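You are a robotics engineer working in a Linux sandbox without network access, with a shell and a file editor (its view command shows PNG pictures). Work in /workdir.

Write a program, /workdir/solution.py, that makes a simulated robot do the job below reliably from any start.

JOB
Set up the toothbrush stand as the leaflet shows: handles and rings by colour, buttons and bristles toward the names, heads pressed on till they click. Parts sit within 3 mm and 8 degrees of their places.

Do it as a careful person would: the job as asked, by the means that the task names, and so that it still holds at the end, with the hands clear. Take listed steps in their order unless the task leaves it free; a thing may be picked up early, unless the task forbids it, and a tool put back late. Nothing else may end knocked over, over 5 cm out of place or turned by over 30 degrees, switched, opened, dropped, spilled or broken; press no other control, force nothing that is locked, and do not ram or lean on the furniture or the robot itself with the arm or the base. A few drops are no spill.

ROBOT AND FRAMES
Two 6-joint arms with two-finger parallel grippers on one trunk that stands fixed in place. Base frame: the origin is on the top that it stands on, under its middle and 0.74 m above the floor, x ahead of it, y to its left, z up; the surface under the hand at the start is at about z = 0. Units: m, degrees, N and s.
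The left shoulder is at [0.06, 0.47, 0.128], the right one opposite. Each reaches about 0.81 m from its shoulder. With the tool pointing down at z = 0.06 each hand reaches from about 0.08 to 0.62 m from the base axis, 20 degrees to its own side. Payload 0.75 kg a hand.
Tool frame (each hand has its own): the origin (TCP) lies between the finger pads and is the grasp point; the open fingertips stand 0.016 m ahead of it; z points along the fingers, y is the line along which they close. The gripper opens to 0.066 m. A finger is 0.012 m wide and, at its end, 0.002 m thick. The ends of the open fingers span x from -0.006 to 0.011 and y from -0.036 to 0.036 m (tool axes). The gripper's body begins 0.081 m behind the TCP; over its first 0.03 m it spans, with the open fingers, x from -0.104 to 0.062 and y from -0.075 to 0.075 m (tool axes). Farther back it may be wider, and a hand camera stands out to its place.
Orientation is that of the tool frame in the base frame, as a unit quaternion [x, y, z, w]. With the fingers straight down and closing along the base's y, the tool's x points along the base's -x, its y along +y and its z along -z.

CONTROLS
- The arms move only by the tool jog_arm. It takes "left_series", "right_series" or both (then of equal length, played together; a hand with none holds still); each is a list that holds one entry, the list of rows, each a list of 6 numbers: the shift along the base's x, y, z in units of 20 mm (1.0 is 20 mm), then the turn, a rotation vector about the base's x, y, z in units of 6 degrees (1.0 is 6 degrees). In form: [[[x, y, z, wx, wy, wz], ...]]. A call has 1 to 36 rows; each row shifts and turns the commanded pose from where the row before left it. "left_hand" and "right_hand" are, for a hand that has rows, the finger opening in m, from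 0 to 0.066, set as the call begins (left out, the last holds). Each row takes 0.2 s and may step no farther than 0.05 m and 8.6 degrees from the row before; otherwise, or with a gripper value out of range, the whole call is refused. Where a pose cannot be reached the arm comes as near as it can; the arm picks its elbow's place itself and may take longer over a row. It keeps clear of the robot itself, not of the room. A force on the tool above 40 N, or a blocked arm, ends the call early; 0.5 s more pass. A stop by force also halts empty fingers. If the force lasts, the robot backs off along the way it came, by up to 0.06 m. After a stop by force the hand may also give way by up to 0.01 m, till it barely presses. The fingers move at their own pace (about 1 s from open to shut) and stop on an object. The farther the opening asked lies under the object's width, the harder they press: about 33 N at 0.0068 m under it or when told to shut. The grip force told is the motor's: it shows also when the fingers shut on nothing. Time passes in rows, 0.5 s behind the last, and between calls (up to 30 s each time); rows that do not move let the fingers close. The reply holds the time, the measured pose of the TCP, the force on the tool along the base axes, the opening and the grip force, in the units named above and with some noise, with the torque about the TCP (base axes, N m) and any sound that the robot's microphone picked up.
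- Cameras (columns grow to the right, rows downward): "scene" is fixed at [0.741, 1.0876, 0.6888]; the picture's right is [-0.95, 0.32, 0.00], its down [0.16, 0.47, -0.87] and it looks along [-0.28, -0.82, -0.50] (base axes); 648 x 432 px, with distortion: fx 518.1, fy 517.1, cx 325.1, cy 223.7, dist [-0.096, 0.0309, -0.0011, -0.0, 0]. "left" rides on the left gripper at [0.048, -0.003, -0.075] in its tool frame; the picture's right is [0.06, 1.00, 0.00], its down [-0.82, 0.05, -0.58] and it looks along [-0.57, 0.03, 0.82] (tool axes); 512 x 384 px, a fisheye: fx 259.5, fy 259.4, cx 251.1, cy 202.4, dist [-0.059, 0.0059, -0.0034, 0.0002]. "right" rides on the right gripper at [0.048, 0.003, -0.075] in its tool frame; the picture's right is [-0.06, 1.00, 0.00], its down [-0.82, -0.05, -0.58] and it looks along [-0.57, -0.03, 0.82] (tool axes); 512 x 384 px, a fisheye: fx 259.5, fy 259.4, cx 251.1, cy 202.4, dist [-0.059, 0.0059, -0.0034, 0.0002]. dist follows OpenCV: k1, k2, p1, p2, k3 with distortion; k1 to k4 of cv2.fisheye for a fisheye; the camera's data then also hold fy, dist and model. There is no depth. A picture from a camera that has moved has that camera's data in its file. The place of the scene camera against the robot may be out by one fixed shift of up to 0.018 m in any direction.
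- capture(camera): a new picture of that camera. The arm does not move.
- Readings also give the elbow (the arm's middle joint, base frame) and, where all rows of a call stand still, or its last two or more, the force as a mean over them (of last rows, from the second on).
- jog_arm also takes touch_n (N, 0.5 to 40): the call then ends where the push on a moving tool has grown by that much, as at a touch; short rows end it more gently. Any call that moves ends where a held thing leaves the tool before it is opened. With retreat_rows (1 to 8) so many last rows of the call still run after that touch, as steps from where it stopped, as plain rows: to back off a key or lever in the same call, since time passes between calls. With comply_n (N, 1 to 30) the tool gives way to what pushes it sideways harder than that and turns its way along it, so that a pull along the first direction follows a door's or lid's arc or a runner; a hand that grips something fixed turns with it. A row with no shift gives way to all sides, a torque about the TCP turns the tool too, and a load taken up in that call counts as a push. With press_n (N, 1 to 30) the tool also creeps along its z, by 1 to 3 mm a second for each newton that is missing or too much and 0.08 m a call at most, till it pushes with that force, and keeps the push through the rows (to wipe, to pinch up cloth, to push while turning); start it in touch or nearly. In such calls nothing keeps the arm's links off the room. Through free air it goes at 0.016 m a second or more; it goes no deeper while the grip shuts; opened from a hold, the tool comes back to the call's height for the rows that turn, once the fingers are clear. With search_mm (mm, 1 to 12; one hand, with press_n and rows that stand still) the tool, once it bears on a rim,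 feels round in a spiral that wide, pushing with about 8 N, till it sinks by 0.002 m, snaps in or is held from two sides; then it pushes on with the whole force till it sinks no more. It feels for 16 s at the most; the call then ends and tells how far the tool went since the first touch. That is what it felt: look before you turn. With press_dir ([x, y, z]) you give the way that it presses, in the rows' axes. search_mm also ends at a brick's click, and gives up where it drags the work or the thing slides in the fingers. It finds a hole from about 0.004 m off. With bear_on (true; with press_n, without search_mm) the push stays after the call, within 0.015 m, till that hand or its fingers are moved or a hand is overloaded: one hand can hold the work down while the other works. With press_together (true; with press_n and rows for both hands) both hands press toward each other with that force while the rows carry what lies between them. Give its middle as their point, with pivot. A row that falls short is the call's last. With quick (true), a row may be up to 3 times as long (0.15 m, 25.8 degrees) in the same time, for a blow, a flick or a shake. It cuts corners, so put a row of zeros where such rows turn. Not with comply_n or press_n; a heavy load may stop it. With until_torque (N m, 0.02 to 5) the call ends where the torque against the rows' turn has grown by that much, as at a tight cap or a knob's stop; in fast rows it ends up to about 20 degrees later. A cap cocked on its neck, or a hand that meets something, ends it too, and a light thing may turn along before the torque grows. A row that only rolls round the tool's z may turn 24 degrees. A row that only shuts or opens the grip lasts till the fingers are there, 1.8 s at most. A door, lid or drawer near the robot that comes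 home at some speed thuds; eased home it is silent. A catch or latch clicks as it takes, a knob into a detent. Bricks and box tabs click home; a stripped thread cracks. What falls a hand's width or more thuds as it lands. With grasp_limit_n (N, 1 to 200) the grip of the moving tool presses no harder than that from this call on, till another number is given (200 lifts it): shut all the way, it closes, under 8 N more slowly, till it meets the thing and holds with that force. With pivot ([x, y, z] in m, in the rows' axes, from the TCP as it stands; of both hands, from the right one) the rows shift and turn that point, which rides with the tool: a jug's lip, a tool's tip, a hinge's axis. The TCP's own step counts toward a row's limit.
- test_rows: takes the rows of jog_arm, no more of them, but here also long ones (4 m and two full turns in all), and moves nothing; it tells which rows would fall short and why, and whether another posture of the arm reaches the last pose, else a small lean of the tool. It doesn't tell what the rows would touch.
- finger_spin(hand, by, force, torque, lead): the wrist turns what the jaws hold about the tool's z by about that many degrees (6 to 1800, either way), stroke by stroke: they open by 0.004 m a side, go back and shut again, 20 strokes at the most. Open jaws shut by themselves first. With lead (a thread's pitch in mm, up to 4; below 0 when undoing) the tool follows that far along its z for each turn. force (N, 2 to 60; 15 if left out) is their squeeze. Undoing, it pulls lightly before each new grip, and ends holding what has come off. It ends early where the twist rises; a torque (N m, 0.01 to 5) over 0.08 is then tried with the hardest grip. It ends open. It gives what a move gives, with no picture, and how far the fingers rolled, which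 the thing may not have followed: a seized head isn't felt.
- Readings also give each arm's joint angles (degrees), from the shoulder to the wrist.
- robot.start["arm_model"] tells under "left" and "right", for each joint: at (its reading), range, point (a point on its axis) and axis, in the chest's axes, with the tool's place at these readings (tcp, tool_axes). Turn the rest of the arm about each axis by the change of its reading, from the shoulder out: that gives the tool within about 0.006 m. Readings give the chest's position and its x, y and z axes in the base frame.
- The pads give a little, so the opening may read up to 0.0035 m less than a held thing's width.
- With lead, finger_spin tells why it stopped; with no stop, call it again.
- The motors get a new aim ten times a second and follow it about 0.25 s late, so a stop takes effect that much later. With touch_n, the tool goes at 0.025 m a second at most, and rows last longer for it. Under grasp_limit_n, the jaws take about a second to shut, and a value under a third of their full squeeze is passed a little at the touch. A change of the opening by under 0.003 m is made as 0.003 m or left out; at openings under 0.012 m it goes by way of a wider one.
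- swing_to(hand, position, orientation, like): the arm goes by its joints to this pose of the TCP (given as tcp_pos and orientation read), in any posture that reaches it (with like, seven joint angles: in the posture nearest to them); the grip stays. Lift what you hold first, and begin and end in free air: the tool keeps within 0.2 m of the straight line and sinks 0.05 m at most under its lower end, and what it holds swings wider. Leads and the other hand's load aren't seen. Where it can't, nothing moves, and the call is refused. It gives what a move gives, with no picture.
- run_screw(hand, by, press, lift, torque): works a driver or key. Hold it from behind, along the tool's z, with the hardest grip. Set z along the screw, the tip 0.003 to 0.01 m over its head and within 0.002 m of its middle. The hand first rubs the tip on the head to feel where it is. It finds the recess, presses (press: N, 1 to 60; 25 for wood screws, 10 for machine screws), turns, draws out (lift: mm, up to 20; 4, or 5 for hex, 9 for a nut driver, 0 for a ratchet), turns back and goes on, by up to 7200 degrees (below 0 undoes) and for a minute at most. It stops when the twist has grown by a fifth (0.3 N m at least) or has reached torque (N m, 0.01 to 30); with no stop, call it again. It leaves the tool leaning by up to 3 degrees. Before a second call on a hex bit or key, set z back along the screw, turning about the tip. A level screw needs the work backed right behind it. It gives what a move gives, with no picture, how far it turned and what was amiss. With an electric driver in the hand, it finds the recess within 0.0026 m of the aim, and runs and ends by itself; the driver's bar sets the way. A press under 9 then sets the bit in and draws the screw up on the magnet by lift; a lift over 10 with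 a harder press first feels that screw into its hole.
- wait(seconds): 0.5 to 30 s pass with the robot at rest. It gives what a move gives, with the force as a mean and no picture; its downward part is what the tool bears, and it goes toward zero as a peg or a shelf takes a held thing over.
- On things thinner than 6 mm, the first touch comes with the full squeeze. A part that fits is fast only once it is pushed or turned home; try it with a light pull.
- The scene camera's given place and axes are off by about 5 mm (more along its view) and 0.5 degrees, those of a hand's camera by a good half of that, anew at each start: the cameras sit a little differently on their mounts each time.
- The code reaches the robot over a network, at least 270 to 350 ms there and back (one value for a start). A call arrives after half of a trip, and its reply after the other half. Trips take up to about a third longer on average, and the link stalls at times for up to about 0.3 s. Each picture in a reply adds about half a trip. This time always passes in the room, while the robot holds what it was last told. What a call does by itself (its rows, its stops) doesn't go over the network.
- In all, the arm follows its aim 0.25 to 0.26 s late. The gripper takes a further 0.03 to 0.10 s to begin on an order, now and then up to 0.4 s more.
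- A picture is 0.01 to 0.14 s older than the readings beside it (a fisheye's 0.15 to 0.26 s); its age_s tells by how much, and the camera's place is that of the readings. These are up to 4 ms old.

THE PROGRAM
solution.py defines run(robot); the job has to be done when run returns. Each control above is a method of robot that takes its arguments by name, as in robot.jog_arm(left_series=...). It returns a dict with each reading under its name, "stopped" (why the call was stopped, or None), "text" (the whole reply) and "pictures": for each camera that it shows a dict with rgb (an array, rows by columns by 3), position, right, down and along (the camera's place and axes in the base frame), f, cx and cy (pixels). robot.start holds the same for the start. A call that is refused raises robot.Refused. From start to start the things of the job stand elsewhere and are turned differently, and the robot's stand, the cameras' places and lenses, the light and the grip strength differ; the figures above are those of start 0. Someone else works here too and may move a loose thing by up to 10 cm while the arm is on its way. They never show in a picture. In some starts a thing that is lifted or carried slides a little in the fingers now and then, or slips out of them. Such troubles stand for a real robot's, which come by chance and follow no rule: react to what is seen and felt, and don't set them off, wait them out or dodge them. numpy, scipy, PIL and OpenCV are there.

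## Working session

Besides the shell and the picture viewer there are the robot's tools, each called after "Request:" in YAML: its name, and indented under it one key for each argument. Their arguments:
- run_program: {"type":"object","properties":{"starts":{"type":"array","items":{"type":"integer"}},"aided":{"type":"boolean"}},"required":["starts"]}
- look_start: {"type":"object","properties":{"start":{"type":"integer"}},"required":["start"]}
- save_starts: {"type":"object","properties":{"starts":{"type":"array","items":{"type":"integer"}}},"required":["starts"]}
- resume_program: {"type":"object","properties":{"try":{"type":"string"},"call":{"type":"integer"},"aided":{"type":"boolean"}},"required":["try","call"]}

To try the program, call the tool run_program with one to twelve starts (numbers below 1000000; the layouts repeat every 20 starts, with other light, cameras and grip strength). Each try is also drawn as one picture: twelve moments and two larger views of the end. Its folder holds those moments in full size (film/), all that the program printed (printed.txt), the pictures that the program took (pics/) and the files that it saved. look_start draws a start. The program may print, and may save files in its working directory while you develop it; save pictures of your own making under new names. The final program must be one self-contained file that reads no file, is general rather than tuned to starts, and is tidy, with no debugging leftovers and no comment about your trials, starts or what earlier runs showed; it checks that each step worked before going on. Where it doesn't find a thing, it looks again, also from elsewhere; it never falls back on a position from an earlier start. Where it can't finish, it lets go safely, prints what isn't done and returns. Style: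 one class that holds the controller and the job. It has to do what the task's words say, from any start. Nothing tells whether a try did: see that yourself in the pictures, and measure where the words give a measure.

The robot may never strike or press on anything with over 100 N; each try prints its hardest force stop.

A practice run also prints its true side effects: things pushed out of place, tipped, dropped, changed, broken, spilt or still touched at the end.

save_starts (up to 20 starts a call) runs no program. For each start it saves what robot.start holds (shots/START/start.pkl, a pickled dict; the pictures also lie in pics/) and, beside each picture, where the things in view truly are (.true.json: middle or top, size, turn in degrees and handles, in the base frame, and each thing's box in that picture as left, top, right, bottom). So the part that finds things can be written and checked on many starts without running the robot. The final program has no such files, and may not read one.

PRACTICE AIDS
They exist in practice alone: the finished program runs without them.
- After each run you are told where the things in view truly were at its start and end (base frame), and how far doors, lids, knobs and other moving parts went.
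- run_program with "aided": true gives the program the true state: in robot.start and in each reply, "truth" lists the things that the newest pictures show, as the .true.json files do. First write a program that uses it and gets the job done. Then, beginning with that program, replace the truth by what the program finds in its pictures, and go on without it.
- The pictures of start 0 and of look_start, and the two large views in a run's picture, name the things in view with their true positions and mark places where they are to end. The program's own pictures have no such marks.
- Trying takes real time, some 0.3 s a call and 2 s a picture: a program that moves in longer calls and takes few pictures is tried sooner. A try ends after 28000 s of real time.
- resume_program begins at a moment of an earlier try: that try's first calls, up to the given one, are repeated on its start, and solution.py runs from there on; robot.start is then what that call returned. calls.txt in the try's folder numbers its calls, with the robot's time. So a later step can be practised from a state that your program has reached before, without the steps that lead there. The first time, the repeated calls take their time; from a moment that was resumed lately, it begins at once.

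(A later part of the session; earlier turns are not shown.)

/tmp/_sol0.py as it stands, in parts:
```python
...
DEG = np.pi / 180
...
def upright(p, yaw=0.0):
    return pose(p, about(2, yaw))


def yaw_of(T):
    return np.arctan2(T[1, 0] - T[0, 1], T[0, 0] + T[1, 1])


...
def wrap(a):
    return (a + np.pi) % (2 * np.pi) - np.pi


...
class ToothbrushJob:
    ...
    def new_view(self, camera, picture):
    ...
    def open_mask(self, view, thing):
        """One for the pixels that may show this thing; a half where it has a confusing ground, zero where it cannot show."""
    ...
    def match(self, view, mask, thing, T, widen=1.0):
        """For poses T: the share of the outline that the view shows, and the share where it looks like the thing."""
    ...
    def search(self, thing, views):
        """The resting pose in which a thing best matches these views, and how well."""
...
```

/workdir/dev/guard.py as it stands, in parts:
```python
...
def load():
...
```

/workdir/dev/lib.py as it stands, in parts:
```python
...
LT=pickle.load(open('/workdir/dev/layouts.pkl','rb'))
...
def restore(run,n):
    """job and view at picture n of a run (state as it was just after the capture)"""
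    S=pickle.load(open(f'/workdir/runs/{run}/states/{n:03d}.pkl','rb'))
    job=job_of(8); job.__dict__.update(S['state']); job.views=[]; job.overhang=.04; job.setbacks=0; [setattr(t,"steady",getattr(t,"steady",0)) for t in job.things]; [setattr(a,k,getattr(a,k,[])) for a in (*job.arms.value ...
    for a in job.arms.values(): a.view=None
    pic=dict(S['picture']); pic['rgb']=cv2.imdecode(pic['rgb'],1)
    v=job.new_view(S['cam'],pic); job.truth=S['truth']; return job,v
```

View /tmp/v.png

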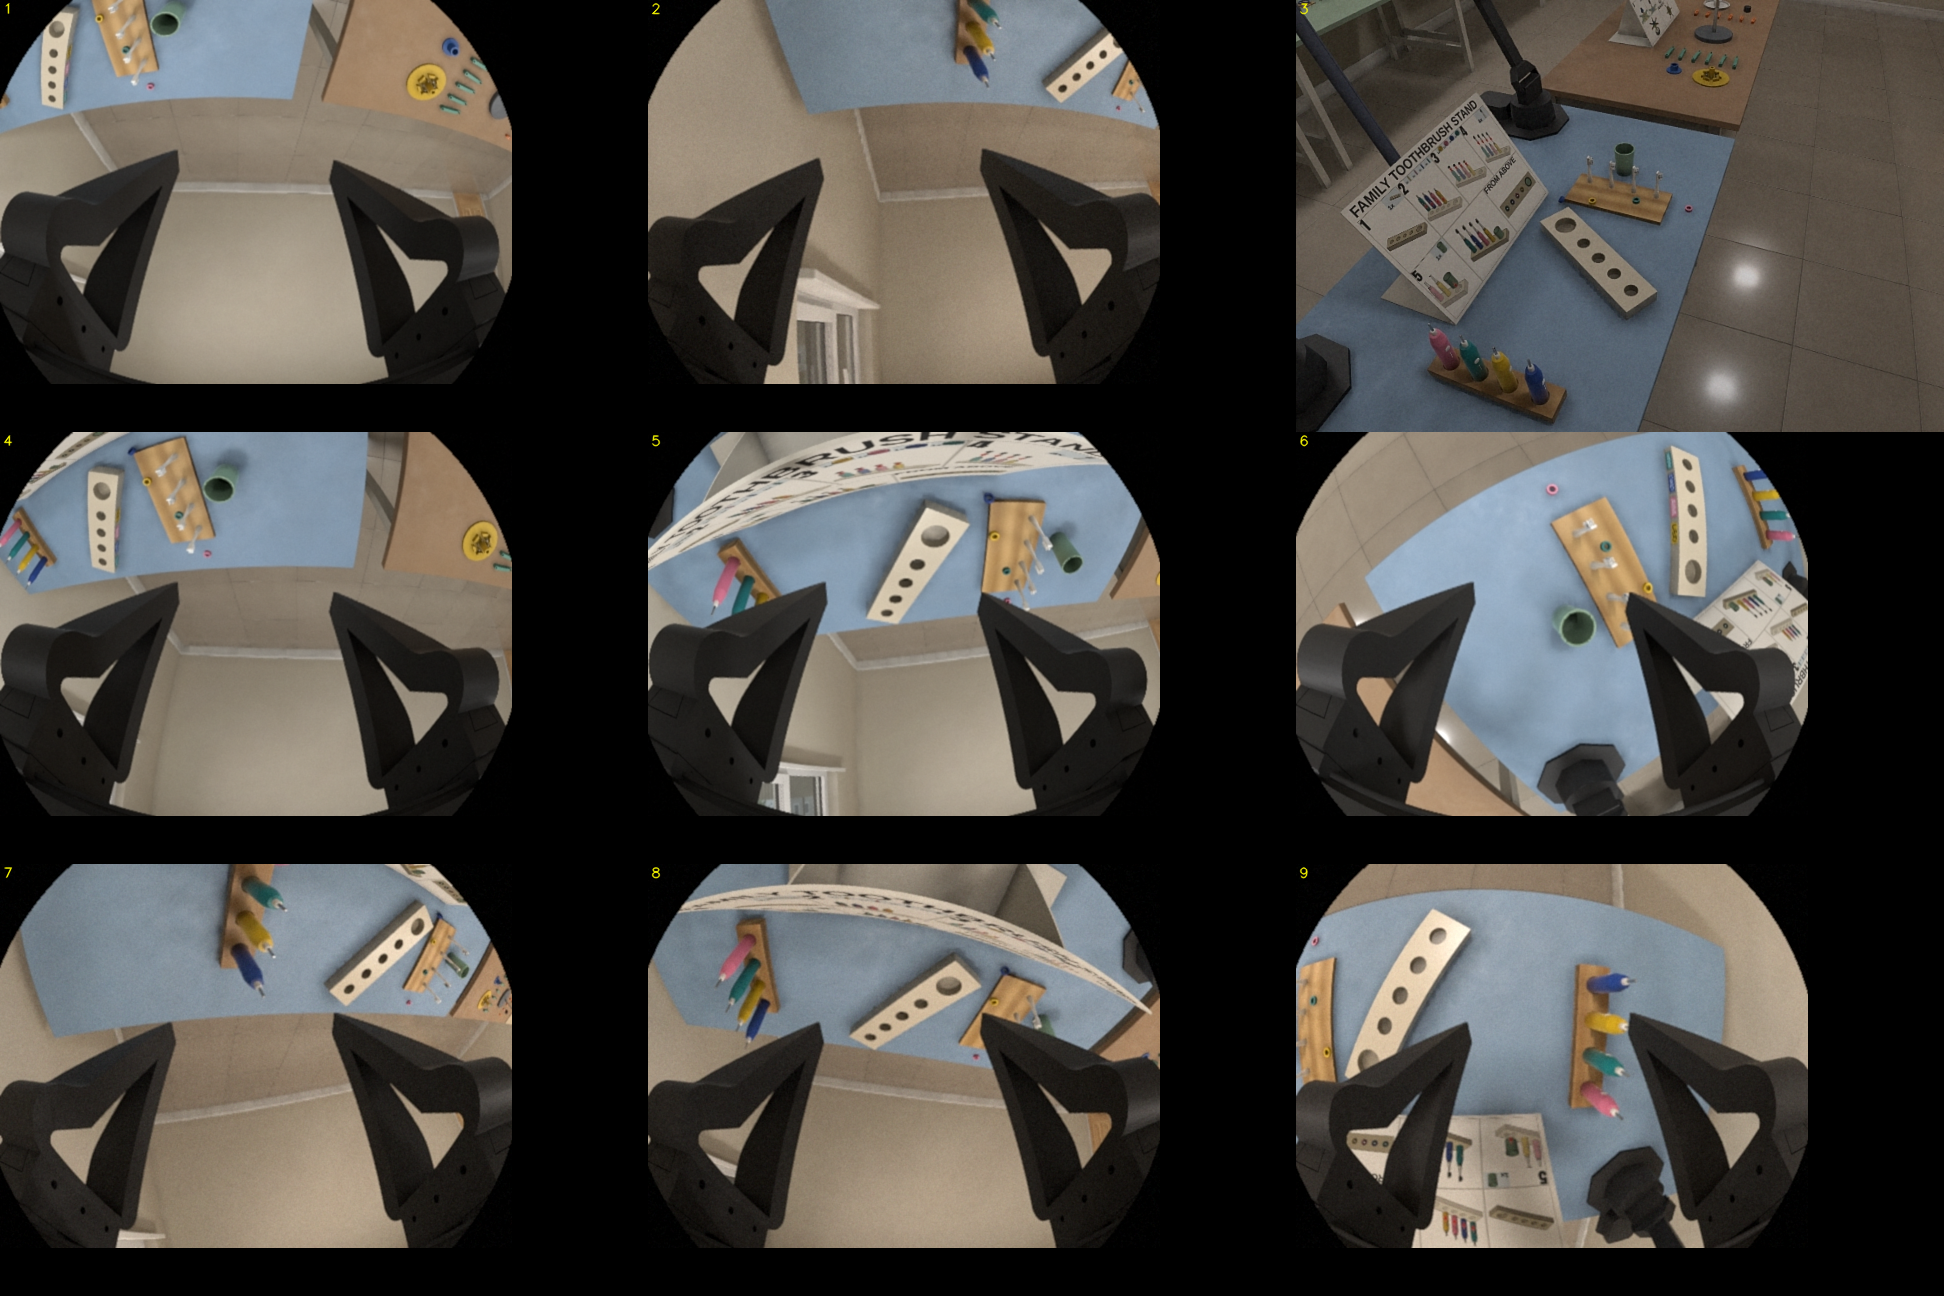

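```bash
cd /workdir && cat src/25_colours.py; grep -n "LEAFLET\|def exposed\|def mask_robot\|def aim_view\|def new_view\|def capture" src/*.py | cut -c1-170
```

```text
# ---------------------------------------------------------------- colours and rough matching

# Each colour is a stretch, from washed out to full, in (log red/green, log blue/green), counted from the table's.
TABLE_BLUE = np.array([-0.16, 0.15])
HUES = {'table': [[-0.05, 0.05], [0.04, -0.05]], 'white': [[0.16, -0.16], [0.24, -0.28]],
        'wood': [[0.33, -0.42], [0.41, -0.58]], 'green': [[-0.01, -0.26], [-0.2, -0.48]],
        'teal': [[-0.26, -0.13], [-1.2, -0.12]], 'blue': [[-0.04, 0.23], [-0.35, 0.65]],
        'pink': [[0.36, -0.01], [0.85, 0.09]], 'yellow': [[0.3, -0.78], [0.36, -1.9]]}
HUE_OF = {'stand': 'white', 'leaflet': 'white', 'head': 'white', 'block': 'wood', 'board': 'wood', 'cup': 'green'}


def hue_charts():
    """For each colour, how much each cell of the colour plane belongs to it."""
    plane = np.stack(np.meshgrid(*[np.arange(-200, 200) / 100] * 2), -1)
    charts = []
    for a, b in np.array(list(HUES.values())):
        along = np.clip((plane - a) @ (b - a) / np.square(b - a).sum(), 0, 1)
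        charts.append(-np.linalg.norm(plane - a - along[..., None] * (b - a), axis=-1) / 0.025)
    charts = np.exp(charts - np.max(charts, 0))
    return dict(zip(HUES, (charts / charts.sum(0)).astype(np.float32)))


HUE_CHARTS = hue_charts()


def probe_rows(sides, *ends):
    """Rows of (height, radius, margin inward, margin outward, angle round the line of sight)."""
    rows = [(*station, angle) for station in sides for angle in (0, 180)]
    rows += [(*station, sign * angle) for station, sign in zip(ends, (-1, 1)) for angle in (35, 70, 110, 145)]
    return np.array(rows) * [0.001, 0.001, 0.001, 0.001, DEG]


PROBES = {'handle': probe_rows([(z, 14, 4, 4) for z in (8, 32, 50, 70, 85, 97)] + [(114, 10.3, 3, 3)],
                               (0, 14, 5, 4), (117, 9.5, 3, 4)),
          'ring': probe_rows([(1, 9, 1.7, 2), (7, 9, 1.7, 2)], (0, 9, 1.7, 2), (8, 9, 1.7, 2)),
          'head': probe_rows([(4, 6.5, 3, 3), (14, 5.8, 3, 3), (25, 4.8, 2.5, 3), (36, 3.7, 2.2, 3)], (0, 6.5, 3, 4)),
          'cup': probe_rows([(8, 24, 7, 6), (28, 25, 7, 6), (48, 26, 7, 6), (68, 27, 7, 6)], (0, 23.5, 7, 6), (75, 27, 7, 6))}
BRUSH_CORNERS = np.array([[x * side, y, z] for x, y in ((4.8, 2.2), (4.2, -11)) for side in (-1, 1) for z in (58, 78)]) / 1000
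FOUND = {'stand': 0.55, 'leaflet': 0.4, 'board': 0.5, 'block': 0.4, 'cup': 0.45, 'handle': 0.4, 'ring': 0.42, 'head': 0.6}
LENGTH = {'handle': SHAFT_TOP, 'ring': RING_HEIGHT, 'head': 0.08, 'cup': 0.075}
SEATS = {'stand': np.c_[HOLE_X, np.zeros(5), np.full(5, HOLE_FLOOR)],
         'block': np.array([[0, y, 0.006] for y in (-0.09, -0.03, 0.03, 0.09)]),
         'board': np.array([[0.028, y, 0.012] for y in (-0.09, -0.03, 0.03, 0.09)])}


def flat_probes(kind, eye, margin):
    """Pairs of points within and without the outline of a slab or the leaflet, seen from eyes in its frame."""
    size = SLABS.get(kind)
    corners = LEAFLET if size is None else np.array([[-1, -1, 2], [1, -1, 2], [1, 1, 2], [-1, 1, 2]]) * size / 2
    inner, outer = [], []
    for a, b, c in zip(corners, np.roll(corners, -1, 0), np.roll(corners, -2, 0)):
        points, outward = stroke(a, b, 0.035)[0], unit(b - c)
        facing = ((eye - a) @ outward > 0) * (size is not None)
        inner.append(points - margin * outward)
        outer.append(points + margin * outward - facing[:, None, None] * a[2] * UP)
    for x, radius in zip(HOLE_X, HOLE_RADIUS) if kind == 'stand' else ():
        radial = np.array([[1, 0, 0], [-1, 0, 0], [0, 1, 0], [0, -1, 0]])
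        inner.append([x, 0, size[2]] + (radius + 0.006) * radial)
        outer.append(np.tile([x, 0, size[2]] + (radius - 0.007) * radial, (len(eye), 1, 1)))
    return np.vstack(inner), np.concatenate(outer, 1)


def probes(kind, T, view, widen):
    """Pairs of points just within and just without the outline that a view would show at poses T."""
    eye = view.T[:3, 3]
    if kind not in PROBES:
        local = (inverse(T) @ np.r_[eye, 1])[:, :3]
        return [carry(T, points) for points in flat_probes(kind, local, (0.007 if kind in SLABS else 0.014) * widen)]
    z, radius, inward, outward, angle = PROBES[kind].T[..., None]
    axis = T[:, None, :3, 2]
    centres = T[:, None, :3, 3] + z * axis
    ray = centres - eye
    side = unit(np.cross(axis + 1e-4, ray))
    out = np.cos(angle) * side + np.sin(angle) * unit(np.cross(ray, side))
    rim = centres + radius * unit(out - axis * (out * axis).sum(-1, keepdims=True))
    pixel = np.linalg.norm(ray, axis=-1, keepdims=True) / view.focal[0]
    inner, outer = rim - inward * out, rim + (widen * outward + pixel) * out
    if kind == 'head':
        corners, angle = carry(T, BRUSH_CORNERS), np.arange(-45, 226, 27)[:, None] * DEG
        out = np.cos(angle) * side[:, :1] + np.sin(angle) * unit(np.cross(ray, side))[:, :1]
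        rim = np.take_along_axis(corners, (out @ corners.swapaxes(1, 2)).argmax(2)[..., None], 1)
        inner = np.concatenate([inner, 0.8 * rim + 0.2 * corners.mean(1, keepdims=True)], 1)
        outer = np.concatenate([outer, rim + (widen * 0.002 + pixel[:, :1]) * out], 1)
    return inner, outer


def nudged_many(T, d):
    return pose(T[:3, 3] + d[:, :3], Rotation.from_rotvec(d[:, 3:]).as_matrix() @ T[:3, :3])
src/20_shapes.py:201:LEAFLET = np.array([[-0.21, -0.0965, 0], [0.21, -0.0965, 0], [0.21, 0.045, 0.265], [-0.21, 0.045, 0.265]])
src/20_shapes.py:202:LEAFLET_BULK = np.vstack([LEAFLET, LEAFLET[:2] * [1, -1, 1]])
src/25_colours.py:51:    corners = LEAFLET if size is None else np.array([[-1, -1, 2], [1, -1, 2], [1, 1, 2], [-1, 1, 2]]) * size / 2
src/30_filter.py:182:    def aim_view(self, view):
src/30_filter.py:230:    def capture(self, camera):
src/30_filter.py:235:    def new_view(self, camera, picture):
src/30_filter.py:270:    def mask_robot(self, view):
src/30_filter.py:328:                mask |= self.solid_depth(view, carry(other.T, LEAFLET_BULK)) < reach
src/30_filter.py:374:    def exposed(self, thing, points, eye):
src/40_finding.py:38:                corners = LEAFLET_BULK * [1.04, 1.08, 1.04] if other.kind == 'leaflet' else box_corners(
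src/40_finding.py:114:                spots = LEAFLET[0] + random.uniform(0, 1, (4 * n, 2)) @ (LEAFLET[[1, 3]] - LEAFLET[0])
src/50_motion.py:20:                room = np.minimum(room, solid_distance(points, carry(thing.T, LEAFLET_BULK)) - 0.005)
```

```bash
cd /workdir && sed -n 1,260p src/30_filter.py
```

```text
# ---------------------------------------------------------------- the controller and the job

FAR = 9.0
FITTED, THERE, HIDDEN, GONE = 'fitted', 'there', 'hidden', 'gone'
OFFSETS, FLEX, MOUNT, WANDER = slice(0, 6), slice(6, 9), slice(9, 15), slice(15, 21)
FLEXING = [1, 2, 4]
WANDER_SPREAD = np.array([0.0004] * 3 + [0.15 * DEG] * 3)
ARM_SPREAD = np.r_[np.array([1.5, 0.8, 0.8, 3, 2.5, 1.5]) * DEG, np.array([0.05, 0.2, 0.4]) * DEG,
                   [0.004] * 3, [0.35 * DEG] * 3, WANDER_SPREAD]
SAG = np.array([0, 0.13, 0.16, 0.6, 0.5, 0]) * DEG
FRICTION = np.array([0.29, 0.1, 0.45, 0.08, 0.1, 0.36]) * DEG
FRICTION_PER_LOAD = np.array([0, 0.075, 0, 0.2, 0, 0]) * DEG
JOINT_SETS = (np.arange(1, 64)[:, None] >> np.arange(6) & 1).astype(bool)
PARKED = np.array([0, -25, 75, 0, 100, 0]) * DEG
HEIGHTS = {'leaflet': 0.275, 'stand': 0.04, 'block': 0.04, 'board': 0.04, 'cup': 0.08, 'handle': 0.16, 'ring': 0.02, 'head': 0.095}
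SLIDE_ON_TABLE = np.array([0.002, 0.002, 0.0001, 0.0005, 0.0005, 1.2 * DEG])
SLIDE_IN_SEAT = np.array([0.0007, 0.0007, 0.0015, DEG, DEG, DEG])
SLIDE_IN_HAND = np.array([0.0007, 0.0003, 0.0007, DEG, 1.5 * DEG, DEG])
SLIDE_UNSEEN = np.array([0.002, 0.0002, 0.002, 0.3 * DEG, 4 * DEG, 0.3 * DEG])
SLIDE_IN_GRASP = np.array([0.0003, 0.003, 0.0003, 1.5 * DEG, 0.8 * DEG, 1.5 * DEG])
BASES = np.array([[0.0, -0.59], [0.15, 0.59]])


class ToothbrushJob:
    """Holds the robot, what is known of the table, and the steps of the job.

    One Kalman filter holds the poses of all things together with what is wrong in the readings of
    the arms and in the places of the cameras. Every picture is fitted with the known outlines and
    fed to it, so the arms grow more exact as the work goes on.
    """

    def __init__(self, robot):
        self.robot = robot
        self.reading = robot.start
        self.covariance = np.zeros((0, 0))
        self.things = []
        self.table = np.array([[-0.35, -0.59], [0.75, 0.59]])
        self.ceiling, self.overhang = HEIGHTS['leaflet'], 0.04
        self.random = np.random.default_rng(0)
        self.arms = {hand: self.new_arm(hand) for hand in HANDS}
        for hand in HANDS:
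            self.guess_aim(hand)
        self.scene = Record(error=np.zeros(6), slot=self.new_slot([0.009] * 3 + [0.6 * DEG] * 3), blues=[], light=4.9)
        self.stand, self.leaflet, self.board, self.block, self.cup = map(
            self.new_thing, ('stand', 'leaflet', 'board', 'block', 'cup'))
        self.handles, self.rings = ([self.new_thing(kind, colour) for colour in COLOURS] for kind in ('handle', 'ring'))
        self.heads = [self.new_thing('head') for _ in COLOURS]
        for part, seat in zip(self.handles + [self.cup], SEATS['stand']):
            part.holder, part.seat = self.stand, seat
        for ring, handle in zip(self.rings, self.handles):
            ring.holder, ring.seat = handle, SHOULDER_Z * UP
        self.views, self.given_up, self.setbacks = [], [], 0

    # ------------------------------------------------------------ the filter

    def new_slot(self, spread):
        n = len(self.covariance)
        self.covariance = np.pad(self.covariance, (0, len(spread)))
        self.covariance[n:, n:] = np.diag(np.square(spread))
        return slice(n, n + len(spread))

    def new_arm(self, hand):
        read = self.read_pose(hand)
        q = self.read_joints(hand)
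        return Record(error=np.zeros(21), slot=self.new_slot(ARM_SPREAD), q=q,
                      mount=inverse(read) @ self.given_pose(self.robot.start['pictures'][hand]),
                      aim=None, lag=None, doubt=None, opening=self.reading[hand + '_gripper_width'],
                      pictured=None, view=None, load=None, trail=[], barred=[], blues=[], light=4.9)

    def new_thing(self, kind, colour=None):
        thing = Record(slot=self.new_slot(np.zeros(6)), name=f'{colour} {kind}' if colour else kind, kind=kind,
                       hue=colour or HUE_OF[kind], T=pose(-UP), hand=None, base=None, lost=True, fits=0, facing=0,
                       verdict=HIDDEN, missed=0, steady=0, excused=False, rest=None, holder=None, seat=None,
                       clicked=False, unsure=False, tries=0)
        self.things.append(thing)
        return thing

    def reset(self, thing, T, spread, base=None):
        """Gives a thing a new resting pose, tied to that of its base if it has one."""
        thing.T, thing.hand, thing.base, thing.lost, thing.missed = T, None, base, False, 0
        self.covariance[thing.slot, :] = self.covariance[:, thing.slot] = 0
        if base:
            tie = lever(T[:3, 3] - base.T[:3, 3])
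            self.covariance[thing.slot, :] = tie @ self.covariance[base.slot, :]
            self.covariance[:, thing.slot] = self.covariance[:, base.slot] @ tie.T
        self.loosen(thing, spread)

    def attach(self, part, hand, grip):
        """Notes that a part now rides with a tool, whose pads have drawn its point grip to their middle."""
        tool, change = self.tool(hand), np.eye(len(self.covariance))
        change[part.slot] -= lever(part.T[:3, 3] - tool[:3, 3]) @ self.tool_slope(hand)
        change[part.slot] = np.kron(np.eye(2), tool[:3, :3].T) @ change[part.slot]
        self.covariance = change @ self.covariance @ change.T
        part.rest, part.T, part.hand, part.base = part.T, inverse(tool) @ part.T, hand, None
        self.arms[hand].load, part.unsure, part.tries = part, part.kind == 'head', 0
        rocking = by_stem(part.kind, inverse(part.T))
        self.loosen(part, SLIDE_IN_GRASP * [1, 1, 1, 1 + rocking, 1 + rocking, 1 + rocking])
        H, spread = np.zeros((2, len(self.covariance))), np.array([0.0002, (0.5 + 4 * rocking) * DEG])
        H[:, part.slot] = lever(part.T[:3, :3] @ grip)[1], np.r_[0, 0, 0, np.cross(part.T[:3, 2], [0, 1, 0])]
        self.correct(H / spread[:, None], -np.array([carry(part.T, grip)[1], part.T[1, 2]]) / spread)

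    def relocate(self, thing, T, spread, base):
        """Notes that a thing has come to rest at T, and all that sits on it with it."""
        moved = T @ inverse(thing.rest if thing.hand else thing.T)
        self.reset(thing, T, spread, base)
        for rider in self.riders(thing)[1:]:
            self.reset(rider, moved @ rider.T, [0.001] * 3 + [DEG] * 3, rider.base)

    def riders(self, thing):
        """A thing and all that sits on it."""
        return [thing] + [rider for other in self.things if other.base is thing for rider in self.riders(other)]

    def bases(self, thing):
        """All that a thing sits on, from the top down."""
        return [thing.base] + self.bases(thing.base) if thing.base else []

    def loosen(self, thing, spread):
        """Doubts the pose of a thing along with those of its riders; a held thing turns about the pads."""
        ties = np.zeros((len(self.covariance), 6))
        for rider in [thing] if thing.hand else self.riders(thing):
            ties[rider.slot] = lever(rider.T[:3, 3] - (PAD if thing.hand else thing.T[:3, 3])) * spread
        self.covariance += ties @ ties.T
        thing.steady = 0

    def correct(self, H, miss):
        """Takes in measurements that are scaled to a spread of one."""
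        PH = self.covariance @ H.T
        gain = np.linalg.solve(H @ PH + np.eye(len(miss)), PH.T).T
        step = gain @ miss
        self.covariance = self.covariance - gain @ PH.T
        self.covariance = (self.covariance + self.covariance.T) / 2
        for owner in (*self.arms.values(), self.scene):
            owner.error = owner.error + step[owner.slot]
        for thing in self.things:
            thing.T = nudged(thing.T, step[thing.slot])

    def joint_error(self, hand, q):
        error = self.arms[hand].error
        total = error[OFFSETS].copy()
        total[FLEXING] += error[FLEX] * self.flex_load(hand, q)
        return total

    @staticmethod
    def flex_load(hand, q):
        return weight_torque(hand, q)[FLEXING] - [8.0, 4.3, 0.0]

    def true_joints(self, hand, q=None):
        q = self.arms[hand].q if q is None else q
        return q + self.joint_error(hand, q)

    def tool(self, hand, q=None):
        """Where the tool truly is, now or at the joint readings q."""
        return nudged(forward(hand, self.true_joints(hand, q)), self.arms[hand].error[WANDER])

    def tool_slope(self, hand, q=None):
        """How the tool's true pose changes with the filter's state."""
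        arm = self.arms[hand]
        q = arm.q if q is None else q
        J = jacobian(hand, self.true_joints(hand, q))
        slope = np.zeros((6, len(self.covariance)))
        slope[:, arm.slot] = np.hstack([J, J[:, FLEXING] * self.flex_load(hand, q), np.zeros((6, 6)), np.eye(6)])
        return slope

    def mount(self, hand):
        """The camera's pose in the tool's frame."""
        return nudged(self.arms[hand].mount, self.arms[hand].error[MOUNT])

    def where(self, thing):
        return self.tool(thing.hand) @ thing.T if thing.hand else thing.T

    def thing_slope(self, thing):
        slope = np.zeros((6, len(self.covariance)))
        if thing.hand:
            tool = self.tool(thing.hand)
            slope = lever(tool[:3, :3] @ thing.T[:3, 3]) @ self.tool_slope(thing.hand)
        if thing.slot:
            slope[:, thing.slot] = np.kron(np.eye(2), tool[:3, :3]) if thing.hand else np.eye(6)
        return slope

    def aim_view(self, view):
        """Sets the view's pose from the filter and returns how it changes with the state."""
        if view.name == 'scene':
            view.T = nudged(view.given, self.scene.error)
            slope = np.zeros((6, len(self.covariance)))
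            slope[:, self.scene.slot] = np.eye(6)
            return slope
        arm, q = self.arms[view.name], view.stances[view.name][0]
        tool = self.tool(view.name, q)
        view.T = tool @ self.mount(view.name)
        slope = lever(view.T[:3, 3] - tool[:3, 3]) @ self.tool_slope(view.name, q)
        slope[:, arm.slot][:, MOUNT] = np.kron(np.eye(2), tool[:3, :3])
        return slope

    def seeming_slope(self, view, thing):
        """How the pose in which a view shows a thing changes with the state."""
        camera = self.aim_view(view)
        return self.thing_slope(thing) - lever(self.where(thing)[:3, 3] - view.T[:3, 3]) @ camera

    def seeming_doubt(self, view, thing):
        slope = self.seeming_slope(view, thing)
        return slope @ self.covariance @ slope.T

    # ------------------------------------------------------------ readings and pictures

    def read_pose(self, hand):
        return pose(self.reading[hand + '_tcp_pos'], Rotation.from_quat(self.reading[hand + '_orientation']).as_matrix())

    def read_joints(self, hand):
        q = np.array(self.reading[hand + '_joint angles'])[[0, 1, 3, 4, 5, 6]] * JOINT_SIGNS[hand] * DEG
        weight = np.array([1e4] * 3 + [1e3] * 3)
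        A = np.vstack([jacobian(hand, q) * weight[:, None], 2e3 * np.eye(6)])
        miss = np.r_[gap(forward(hand, q), self.read_pose(hand)) * weight, np.zeros(6)]
        return q + np.linalg.lstsq(A, miss, rcond=None)[0]

    def take_reading(self, reply):
        self.reading = reply
        clicked = any(sound in str(reply.get('heard')) for sound in ('snap', 'click'))
        for hand, arm in self.arms.items():
            arm.q, arm.opening = self.read_joints(hand), reply[hand + '_gripper_width']
            if clicked and arm.load and arm.load.kind == 'head' and self.engaged(arm.load, 0.015):
                arm.load.clicked = True

    @staticmethod
    def given_pose(picture):
        axes = np.array([picture['right'], picture['down'], picture['along']], float).T
        return pose(picture['position'], Rotation.from_matrix(axes).as_matrix())

    def capture(self, camera):
        view = self.new_view(camera, self.robot.capture(camera=camera)['pictures'][camera])
        self.views = self.views[-13:] + [view]
        return view

    def new_view(self, camera, picture):
        view = Record(name=camera, image=np.asarray(picture['rgb'], np.float32), given=self.given_pose(picture),
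                      focal=np.array([picture['f'], picture.get('fy', picture['f'])]),
                      centre=np.array([picture['cx'], picture['cy']]), fisheye=picture.get('model') == 'fisheye',
                      dist=np.array(picture.get('dist', np.zeros(5)), float), veto=False)
        if camera in self.arms:
            arm = self.arms[camera]
            arm.q = joints_near(camera, view.given @ inverse(arm.mount), arm.q, 0.01)
            kept = 0 if arm.pictured is None else np.exp(-np.linalg.norm(arm.q - arm.pictured) / 0.4 - 0.02)
            wander = np.arange(len(self.covariance))[arm.slot][WANDER]
            arm.error[WANDER] *= kept
            self.covariance[wander, :] *= kept
            self.covariance[:, wander] *= kept
            self.covariance[wander, wander] += (1 - kept ** 2) * WANDER_SPREAD ** 2
            arm.pictured = arm.q
            arm.view = view
        view.stances = {hand: (arm.q, arm.opening) for hand, arm in self.arms.items()}
        self.aim_view(view)
        height, width = view.image.shape[:2]
        view.grid = rays(view, np.stack(np.meshgrid(np.arange(1.5, width, 4), np.arange(1.5, height, 4)), -1)) @ view.T[:3, :3]
        self.mask_robot(view)
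        self.sort_colours(view)
        return view

    def hand_mask(self, view, opening):
        """Pixels of a hand's camera that show its fingers or nothing."""
```

```bash
cd /workdir && cat > dev/t_leaf.py <<'E'
exec(open('/workdir/dev/lib.py').read())
def survey_of(run):
    n=3
    while pickle.load(open(f'/workdir/runs/{run}/states/{n+1:03d}.pkl','rb'))['state']['leaflet'].lost and n<20: n+=1
    job,_=restore(run,n+1); views=[]
    for k in range(3,min(n,9)+1):
        S=pickle.load(open(f'/workdir/runs/{run}/states/{k:03d}.pkl','rb')); pic=dict(S['picture']); pic['rgb']=cv2.imdecode(pic['rgb'],1)
        for h,a in S['state']['arms'].items(): job.arms[h].q,job.arms[h].opening,job.arms[h].pictured=a.q,a.opening,None
        views.append(job.new_view(S['cam'],pic))
    return job,views
def true_leaf(run):
    t=[t for t in LT[int(run.split('start')[1])%20] if 'leaflet' in t['name']][0]
    return t
RUNS=[r.split('/')[-3] for r in sorted(glob.glob('/workdir/runs/0*/states/010.pkl')) if r.split('/')[-3][:3]>='018']
if __name__=='__main__':
  for run in sys.argv[1:] or RUNS:
    job,views=survey_of(run); t=true_leaf(run); L=job.leaflet
    for mode in (0,1):
        if mode==0: keep=[(x,x.lost) for x in job.things]; [setattr(x,'lost',True) for x in job.things if x is not job.stand]
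        else: [setattr(x,'lost',l) for x,l in keep]; L.lost=True
        t0=time.time(); T,s=job.search(L,views); dt=time.time()-t0
        c=np.array(t['centre'])*[1,1,0]; Ts=np.array([upright(c,(t['yaw']+k)*DEG) for k in (0,180)]+[T])
        det=np.array([job.match(v,job.open_mask(v,L),L,Ts) for v in views])
        k=det[:,1,:2].sum(0).argmax()
        print(run,mode,'s%.2f'%s,'e',((T[:3,3]-c)*1e3).round()[:2],round(wrap(yaw_of(T)-yaw_of(Ts[k]))/DEG),'%.1fs'%dt, 'true',' '.join('%.2f/%.2f'%(a,b) for b,a in det[:,:,k]),'| found',' '.join('%.2f/%.2f'%(a,b) for b,a in det[:,:,2]) if len(sys.argv)>1 else '')
E
OMP_NUM_THREADS=1 python3 dev/t_leaf.py 024_start85 023_start85 020_start60 021_start0
```

```text
024_start85 0 s0.58 e [-195.   27.] -61 0.5s true 0.75/0.88 0.29/0.29 0.36/0.84 0.26/0.26 0.21/0.21 0.18/0.96 0.25/0.29 | found 0.35/0.78 0.00/0.00 0.21/0.24 0.03/0.05 0.00/0.00 0.23/0.27 0.07/0.16
024_start85 1 s0.59 e [-187.   31.] 60 0.5s true 0.75/0.88 0.29/0.29 0.36/0.84 0.26/0.26 0.21/0.21 0.18/0.96 0.25/0.29 | found 0.32/0.62 0.00/0.00 0.20/0.24 0.08/0.14 0.00/0.00 0.23/0.29 0.00/0.03
023_start85 0 s0.70 e [ 0. -7.] -1 0.5s true 0.74/0.88 0.29/0.29 0.54/0.56 0.26/0.26 0.17/0.17 0.24/0.24 0.23/0.97 | found 0.77/0.86 0.28/0.29 0.52/0.55 0.29/0.29 0.21/0.21 0.24/0.24 0.40/0.93
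023_start85 1 s0.71 e [ 0. -7.] -1 0.5s true 0.74/0.88 0.29/0.29 0.54/0.56 0.26/0.26 0.17/0.17 0.24/0.24 0.23/0.88 | found 0.75/0.86 0.28/0.29 0.52/0.55 0.29/0.29 0.21/0.21 0.24/0.24 0.38/0.86
020_start60 0 s0.67 e [ 10. -10.] 0 0.5s true 0.75/0.90 0.28/0.37 0.29/0.86 0.43/0.43 0.39/0.58 0.44/0.53 0.32/0.47 | found 0.84/0.88 0.34/0.39 0.20/0.90 0.40/0.40 0.58/0.61 0.58/0.58 0.50/0.51
020_start60 1 s0.69 e [ 10. -10.] 0 0.5s true 0.75/0.90 0.28/0.37 0.27/0.79 0.43/0.43 0.39/0.58 0.44/0.53 0.32/0.47 | found 0.85/0.88 0.34/0.39 0.21/0.81 0.40/0.40 0.59/0.61 0.58/0.58 0.50/0.51Traceback (most recent call last):
  File "/workdir/dev/t_leaf.py", line 17, in <module>
    job,views=survey_of(run); t=true_leaf(run); L=job.leaflet
              ~~~~~~~~~^^^^^
  File "/workdir/dev/t_leaf.py", line 4, in survey_of
    while pickle.load(open(f'/workdir/runs/{run}/states/{n+1:03d}.pkl','rb'))['state']['leaflet'].lost and n<20: n+=1
                      ~~~~^^^^^^^^^^^^^^^^^^^^^^^^^^^^^^^^^^^^^^^^^^^^^^^^^^
FileNotFoundError: [Errno 2] No such file or directory: '/workdir/runs/021_start0/states/004.pkl'
```

```bash
cd /workdir && sed -n 260,420p src/30_filter.py
```

```text
        """Pixels of a hand's camera that show its fingers or nothing."""
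        rim = (cv2.blur(view.image.max(2), (5, 5)) < 12).astype(np.uint8)
        labels = cv2.connectedComponents(rim)[1]
        mask = rim * np.isin(labels, labels[[0, 0, -1, -1], [0, -1, 0, -1]])
        tool = view.T @ inverse(self.mount(view.name))
        for hull in FINGER_HULLS:
            for side in (-1, 1):
                self.draw_hull(mask, view, carry(tool, (hull + [0, opening / 2, 0]) * [1, side, 1]))
        return mask

    def mask_robot(self, view):
        """Finds the pixels that show the robot or nothing, and how far off it is there."""
        depth = np.full(view.image.shape[:2], FAR, np.float32)
        balls = np.vstack([POST_BALLS] + [part for hand, (q, opening) in view.stances.items()
                                          for part in self.robot_balls(hand, q, opening)[2 * (hand == view.name):]])
        near = np.linalg.norm(balls[:, :3] - view.T[:3, 3], axis=1) - balls[:, 3]
        self.draw_balls(depth, view, balls[np.argsort(-near)], -np.sort(-near))
        if view.name in self.arms:
            depth[self.hand_mask(view, view.stances[view.name][1]) > 0] = 0
        depth[:2] = depth[-2:] = depth[:, :2] = depth[:, -2:] = 0
        view.depth = cv2.erode(depth, np.ones((5, 5), np.uint8))
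        view.blocked = (view.depth < FAR).astype(np.uint8)

    @staticmethod
    def draw_hull(mask, view, corners):
        t = np.linspace(0, 1, 4)[:, None, None, None]
        uv = project(view, (corners[:, None] * t + corners * (1 - t)).reshape(-1, 3))
        cv2.fillConvexPoly(mask, cv2.convexHull(np.round(uv * 8).astype(np.int32)), 1, shift=3)

    @staticmethod
    def solid_depth(view, corners):
        """How far off a large convex solid is at each pixel, by way of a coarse grid of rays."""
        planes = ConvexHull(carry(inverse(view.T), corners)).equations
        slope = view.grid @ planes[:, :3].T
        meets = -planes[:, 3] / np.where(slope == 0, 1e-9, slope)
        enters = np.where(slope < 0, meets, 0).max(-1).clip(0)
        depth = np.where(enters < np.where(slope > 0, meets, FAR).min(-1), enters, FAR)
        return cv2.resize(depth, view.image.shape[1::-1], interpolation=cv2.INTER_NEAREST)

    @staticmethod
    def draw_balls(mask, view, balls, values=1.0):
        local = carry(inverse(view.T), balls[:, :3])
        distance = np.linalg.norm(local, axis=1)
        ahead = local[:, 2] > (0.15 if view.fisheye else 0.6) * distance
        rows = np.c_[pixels(view, local), np.minimum(balls[:, 3] / distance * view.focal[0], 400), values + 0 * distance]
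        for u, v, radius, value in rows[ahead]:
            cv2.circle(mask, (int(u * 8), int(v * 8)), int(radius * 8.6), value, -1, shift=3)

    def robot_balls(self, hand, q, opening):
        """The gripper, the forearm, the upper arm and the base of an arm, at the joint readings q."""
        balls = tool_balls(opening)
        upper, fore = (np.c_[links, np.full(len(links), LINK_RADIUS)] for links in arm_balls(hand, self.true_joints(hand, q)))
        return np.c_[carry(self.tool(hand, q), balls[:, :3]), balls[:, 3]], fore, upper, BASE_BALLS + np.r_[SHOULDER[hand], 0]

    def balls_of(self, thing):
        balls = PART_BALLS.get(thing.kind, PEG_BALLS)
        return np.c_[carry(self.where(thing), balls[:, :3]), balls[:, 3]]

    def hidden_mask(self, view, thing, skip=()):
        """Pixels where something may stand in front of this thing."""
        reach = self.depth_of(view, thing)
        mask = (view.depth < reach).astype(np.uint8)
        for other in self.things:
            if other is thing or other.lost or other in skip:
                continue
            if other.kind in PART_BALLS and (thing.kind in SLABS or self.in_front(view, other, thing)):
                self.draw_balls(mask, view, self.balls_of(other))
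            elif other.kind == 'leaflet' and (reach < FAR or self.in_front(view, other, thing)):
                mask |= self.solid_depth(view, carry(other.T, LEAFLET_BULK)) < reach
        return mask

    # ------------------------------------------------------------ fitting outlines

    def fit(self, view, thing, T, prior, start=None):
        """Fits a thing's outline to the edges in a view, from near pose T whose covariance is prior."""
        blocked = self.hidden_mask(view, thing) if thing.slot else np.zeros_like(view.blocked)
        firm = np.zeros((7, 7))
        firm[:6, :6], firm[6, 6] = np.linalg.inv(prior + 1e-10 * np.eye(6)), (0.7 if thing.hand == view.name and thing.kind == 'head' else 0.2) ** -2
        x = np.r_[np.zeros(6) if start is None else start, 0]
        for reach in (7, 5, 4, 3, 2, 2):
            now = nudged(T, x[:6])
            eye = carry(inverse(now), view.T[:3, 3])
            if thing.slot:
                step = 2.5 * np.linalg.norm(eye) / view.focal[0]
                points, along, outward, kinds = outline(thing.kind, eye, step)
            else:
                points, along, outward, kinds = finger_outline(self.arms[thing.hand].opening)
            points, along, outward = carry(now, points), along @ now[:3, :3].T, outward @ now[:3, :3].T
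            uv = project(view, points)
            slope = (project(view, points[:, None] + 1e-5 * np.eye(3)) - uv[:, None]) / 1e-5
            normals = unit(np.einsum('ni,nij->nj', along, slope)[:, ::-1] * [1, -1])
            pull = np.einsum('nij,nj->ni', slope, normals)
            sign = np.where((pull * outward).sum(1) < 0, -1, 1)[:, None]
            shown = (sample(1 - blocked.astype(np.float32), uv) > 0.9) & self.exposed(thing, points, view.T[:3, 3])
            if shown.sum() < 12:
                return None
            uv, normals, pull, kinds = uv[shown], (normals * sign)[shown], (pull * sign)[shown], kinds[shown]
            J = np.c_[pull, np.cross(points[shown] - now[:3, 3], pull), kinds > 0]
            miss, strength = find_edges(view.image, uv, normals, reach, (kinds == 3) * 1.0 - (kinds == 2))
            miss = miss - x[6] * J[:, 6]
            trust = np.clip(strength / 8 - 0.25, 0, 1) / 0.4 ** 2
            step = np.zeros(7)
            for _ in range(4):
                weight = trust / (1 + ((miss - J @ step) / (0.25 * reach)) ** 2) ** 2
                step = np.linalg.solve(J.T @ (J * weight[:, None]) + firm, J.T @ (weight * miss) - firm @ x)
            x = x + step
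        miss = miss - J @ step
        info = J.T @ (J * weight[:, None])
        pulled = J.T @ (weight * (miss + J @ x))
        grow = info[:6, 6] / (info[6, 6] + firm[6, 6])
        good = (np.abs(miss) < 0.8) & (strength > 3)
        return Record(nudge=x[:6], info=info[:6, :6] - np.outer(grow, info[6, :6]), pull=pulled[:6] - grow * pulled[6],
                      support=good.mean(), count=good.sum(), good=good, normals=normals)

    def exposed(self, thing, points, eye):
        """Which of these points of a thing are not sunk in a slab or hidden behind its edge."""
        free = np.ones(len(points), bool)
        for slab in self.things if thing.kind in PROFILES else ():
            if slab.kind in SLABS and not slab.lost:
                top = SLABS[slab.kind][2]
                low = points[:, 2] < top - 0.0015
                through = points + (eye - points) * ((top - points[:, 2]) / np.maximum(eye[2] - points[:, 2], 1e-3))[:, None]
                for place in (points, through):
                    free &= ~(low & (np.abs(carry(inverse(slab.T), place)[:, :2]) < SLABS[slab.kind][:2] / 2).all(1))
        return free

    def absorb(self, view, thing, fit, limit=None):
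        """Feeds a fit to the filter, unless it is more at odds with it than limit."""
        slope = self.seeming_slope(view, thing)
        size = 0.02 * np.linalg.norm(fit.nudge[:3]) + 0.003 * np.linalg.norm(fit.nudge[3:])
        distance = np.linalg.norm(self.where(thing)[:3, 3] - view.T[:3, 3])
        floor = np.square([0.0001 + 0.0004 * distance + size] * 3 + [0.06 * DEG + 5 * size] * 3)
        floor[3:] += (3 * DEG) ** 2 * (thing.kind == 'head' and thing.hand == view.name)
        axis = np.r_[0, 0, 0, self.where(thing)[:3, 2]] * (thing.kind == 'head')
        soften = np.linalg.inv(np.eye(6) + fit.info @ (np.diag(floor) + (15 * DEG) ** 2 * np.outer(axis, axis)))
        scale = np.array([1e-3] * 3 + [1e-2] * 3)
        values, vectors = np.linalg.eigh(soften @ fit.info * np.outer(scale, scale))
        root, vectors = np.sqrt(values[values > 1e-4]), vectors[:, values > 1e-4]
        H, miss = (vectors * root).T / scale @ slope, vectors.T @ (soften @ fit.pull * scale) / root
        fit.odds = miss @ np.linalg.solve(H @ self.covariance @ H.T + np.eye(len(miss)), miss)
        if limit and fit.odds > limit:
            return False
        # A hand sees what it holds alike every time, so that further pictures add nothing.
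        if not (thing.slot and thing.hand == view.name and thing.steady > 1 and fit.odds < 10):
            self.correct(H, miss)
        thing.steady += 1
        self.aim_view(view)
        return True

    def fit_fingers(self, view):
        """Finds how the camera sits on its hand from the edges of the fingers."""
        fingers = Record(kind='fingers', hand=view.name, T=np.eye(4), slot=None, steady=0)
        prior, tool = self.seeming_doubt(view, fingers), self.tool(view.name)
        unsure = np.trace(prior[:3, :3]) > 0.002 ** 2
        starts = [np.r_[tool[:3, :3] @ [x, y, z], 0, 0, 0] for x in (-0.004, 0, 0.004) for y in (-0.004, 0, 0.004)
                  for z in (-0.005, 0, 0.005)] if unsure else [None]
        fits = [fit for fit in (self.fit(view, fingers, tool, prior, start) for start in starts) if fit]
        best = max(fits, key=lambda fit: fit.count, default=None)
        found = bool(best) and best.support > 0.7 and self.absorb(view, fingers, best, 60)
        self.mask_robot(view)
        return found
```

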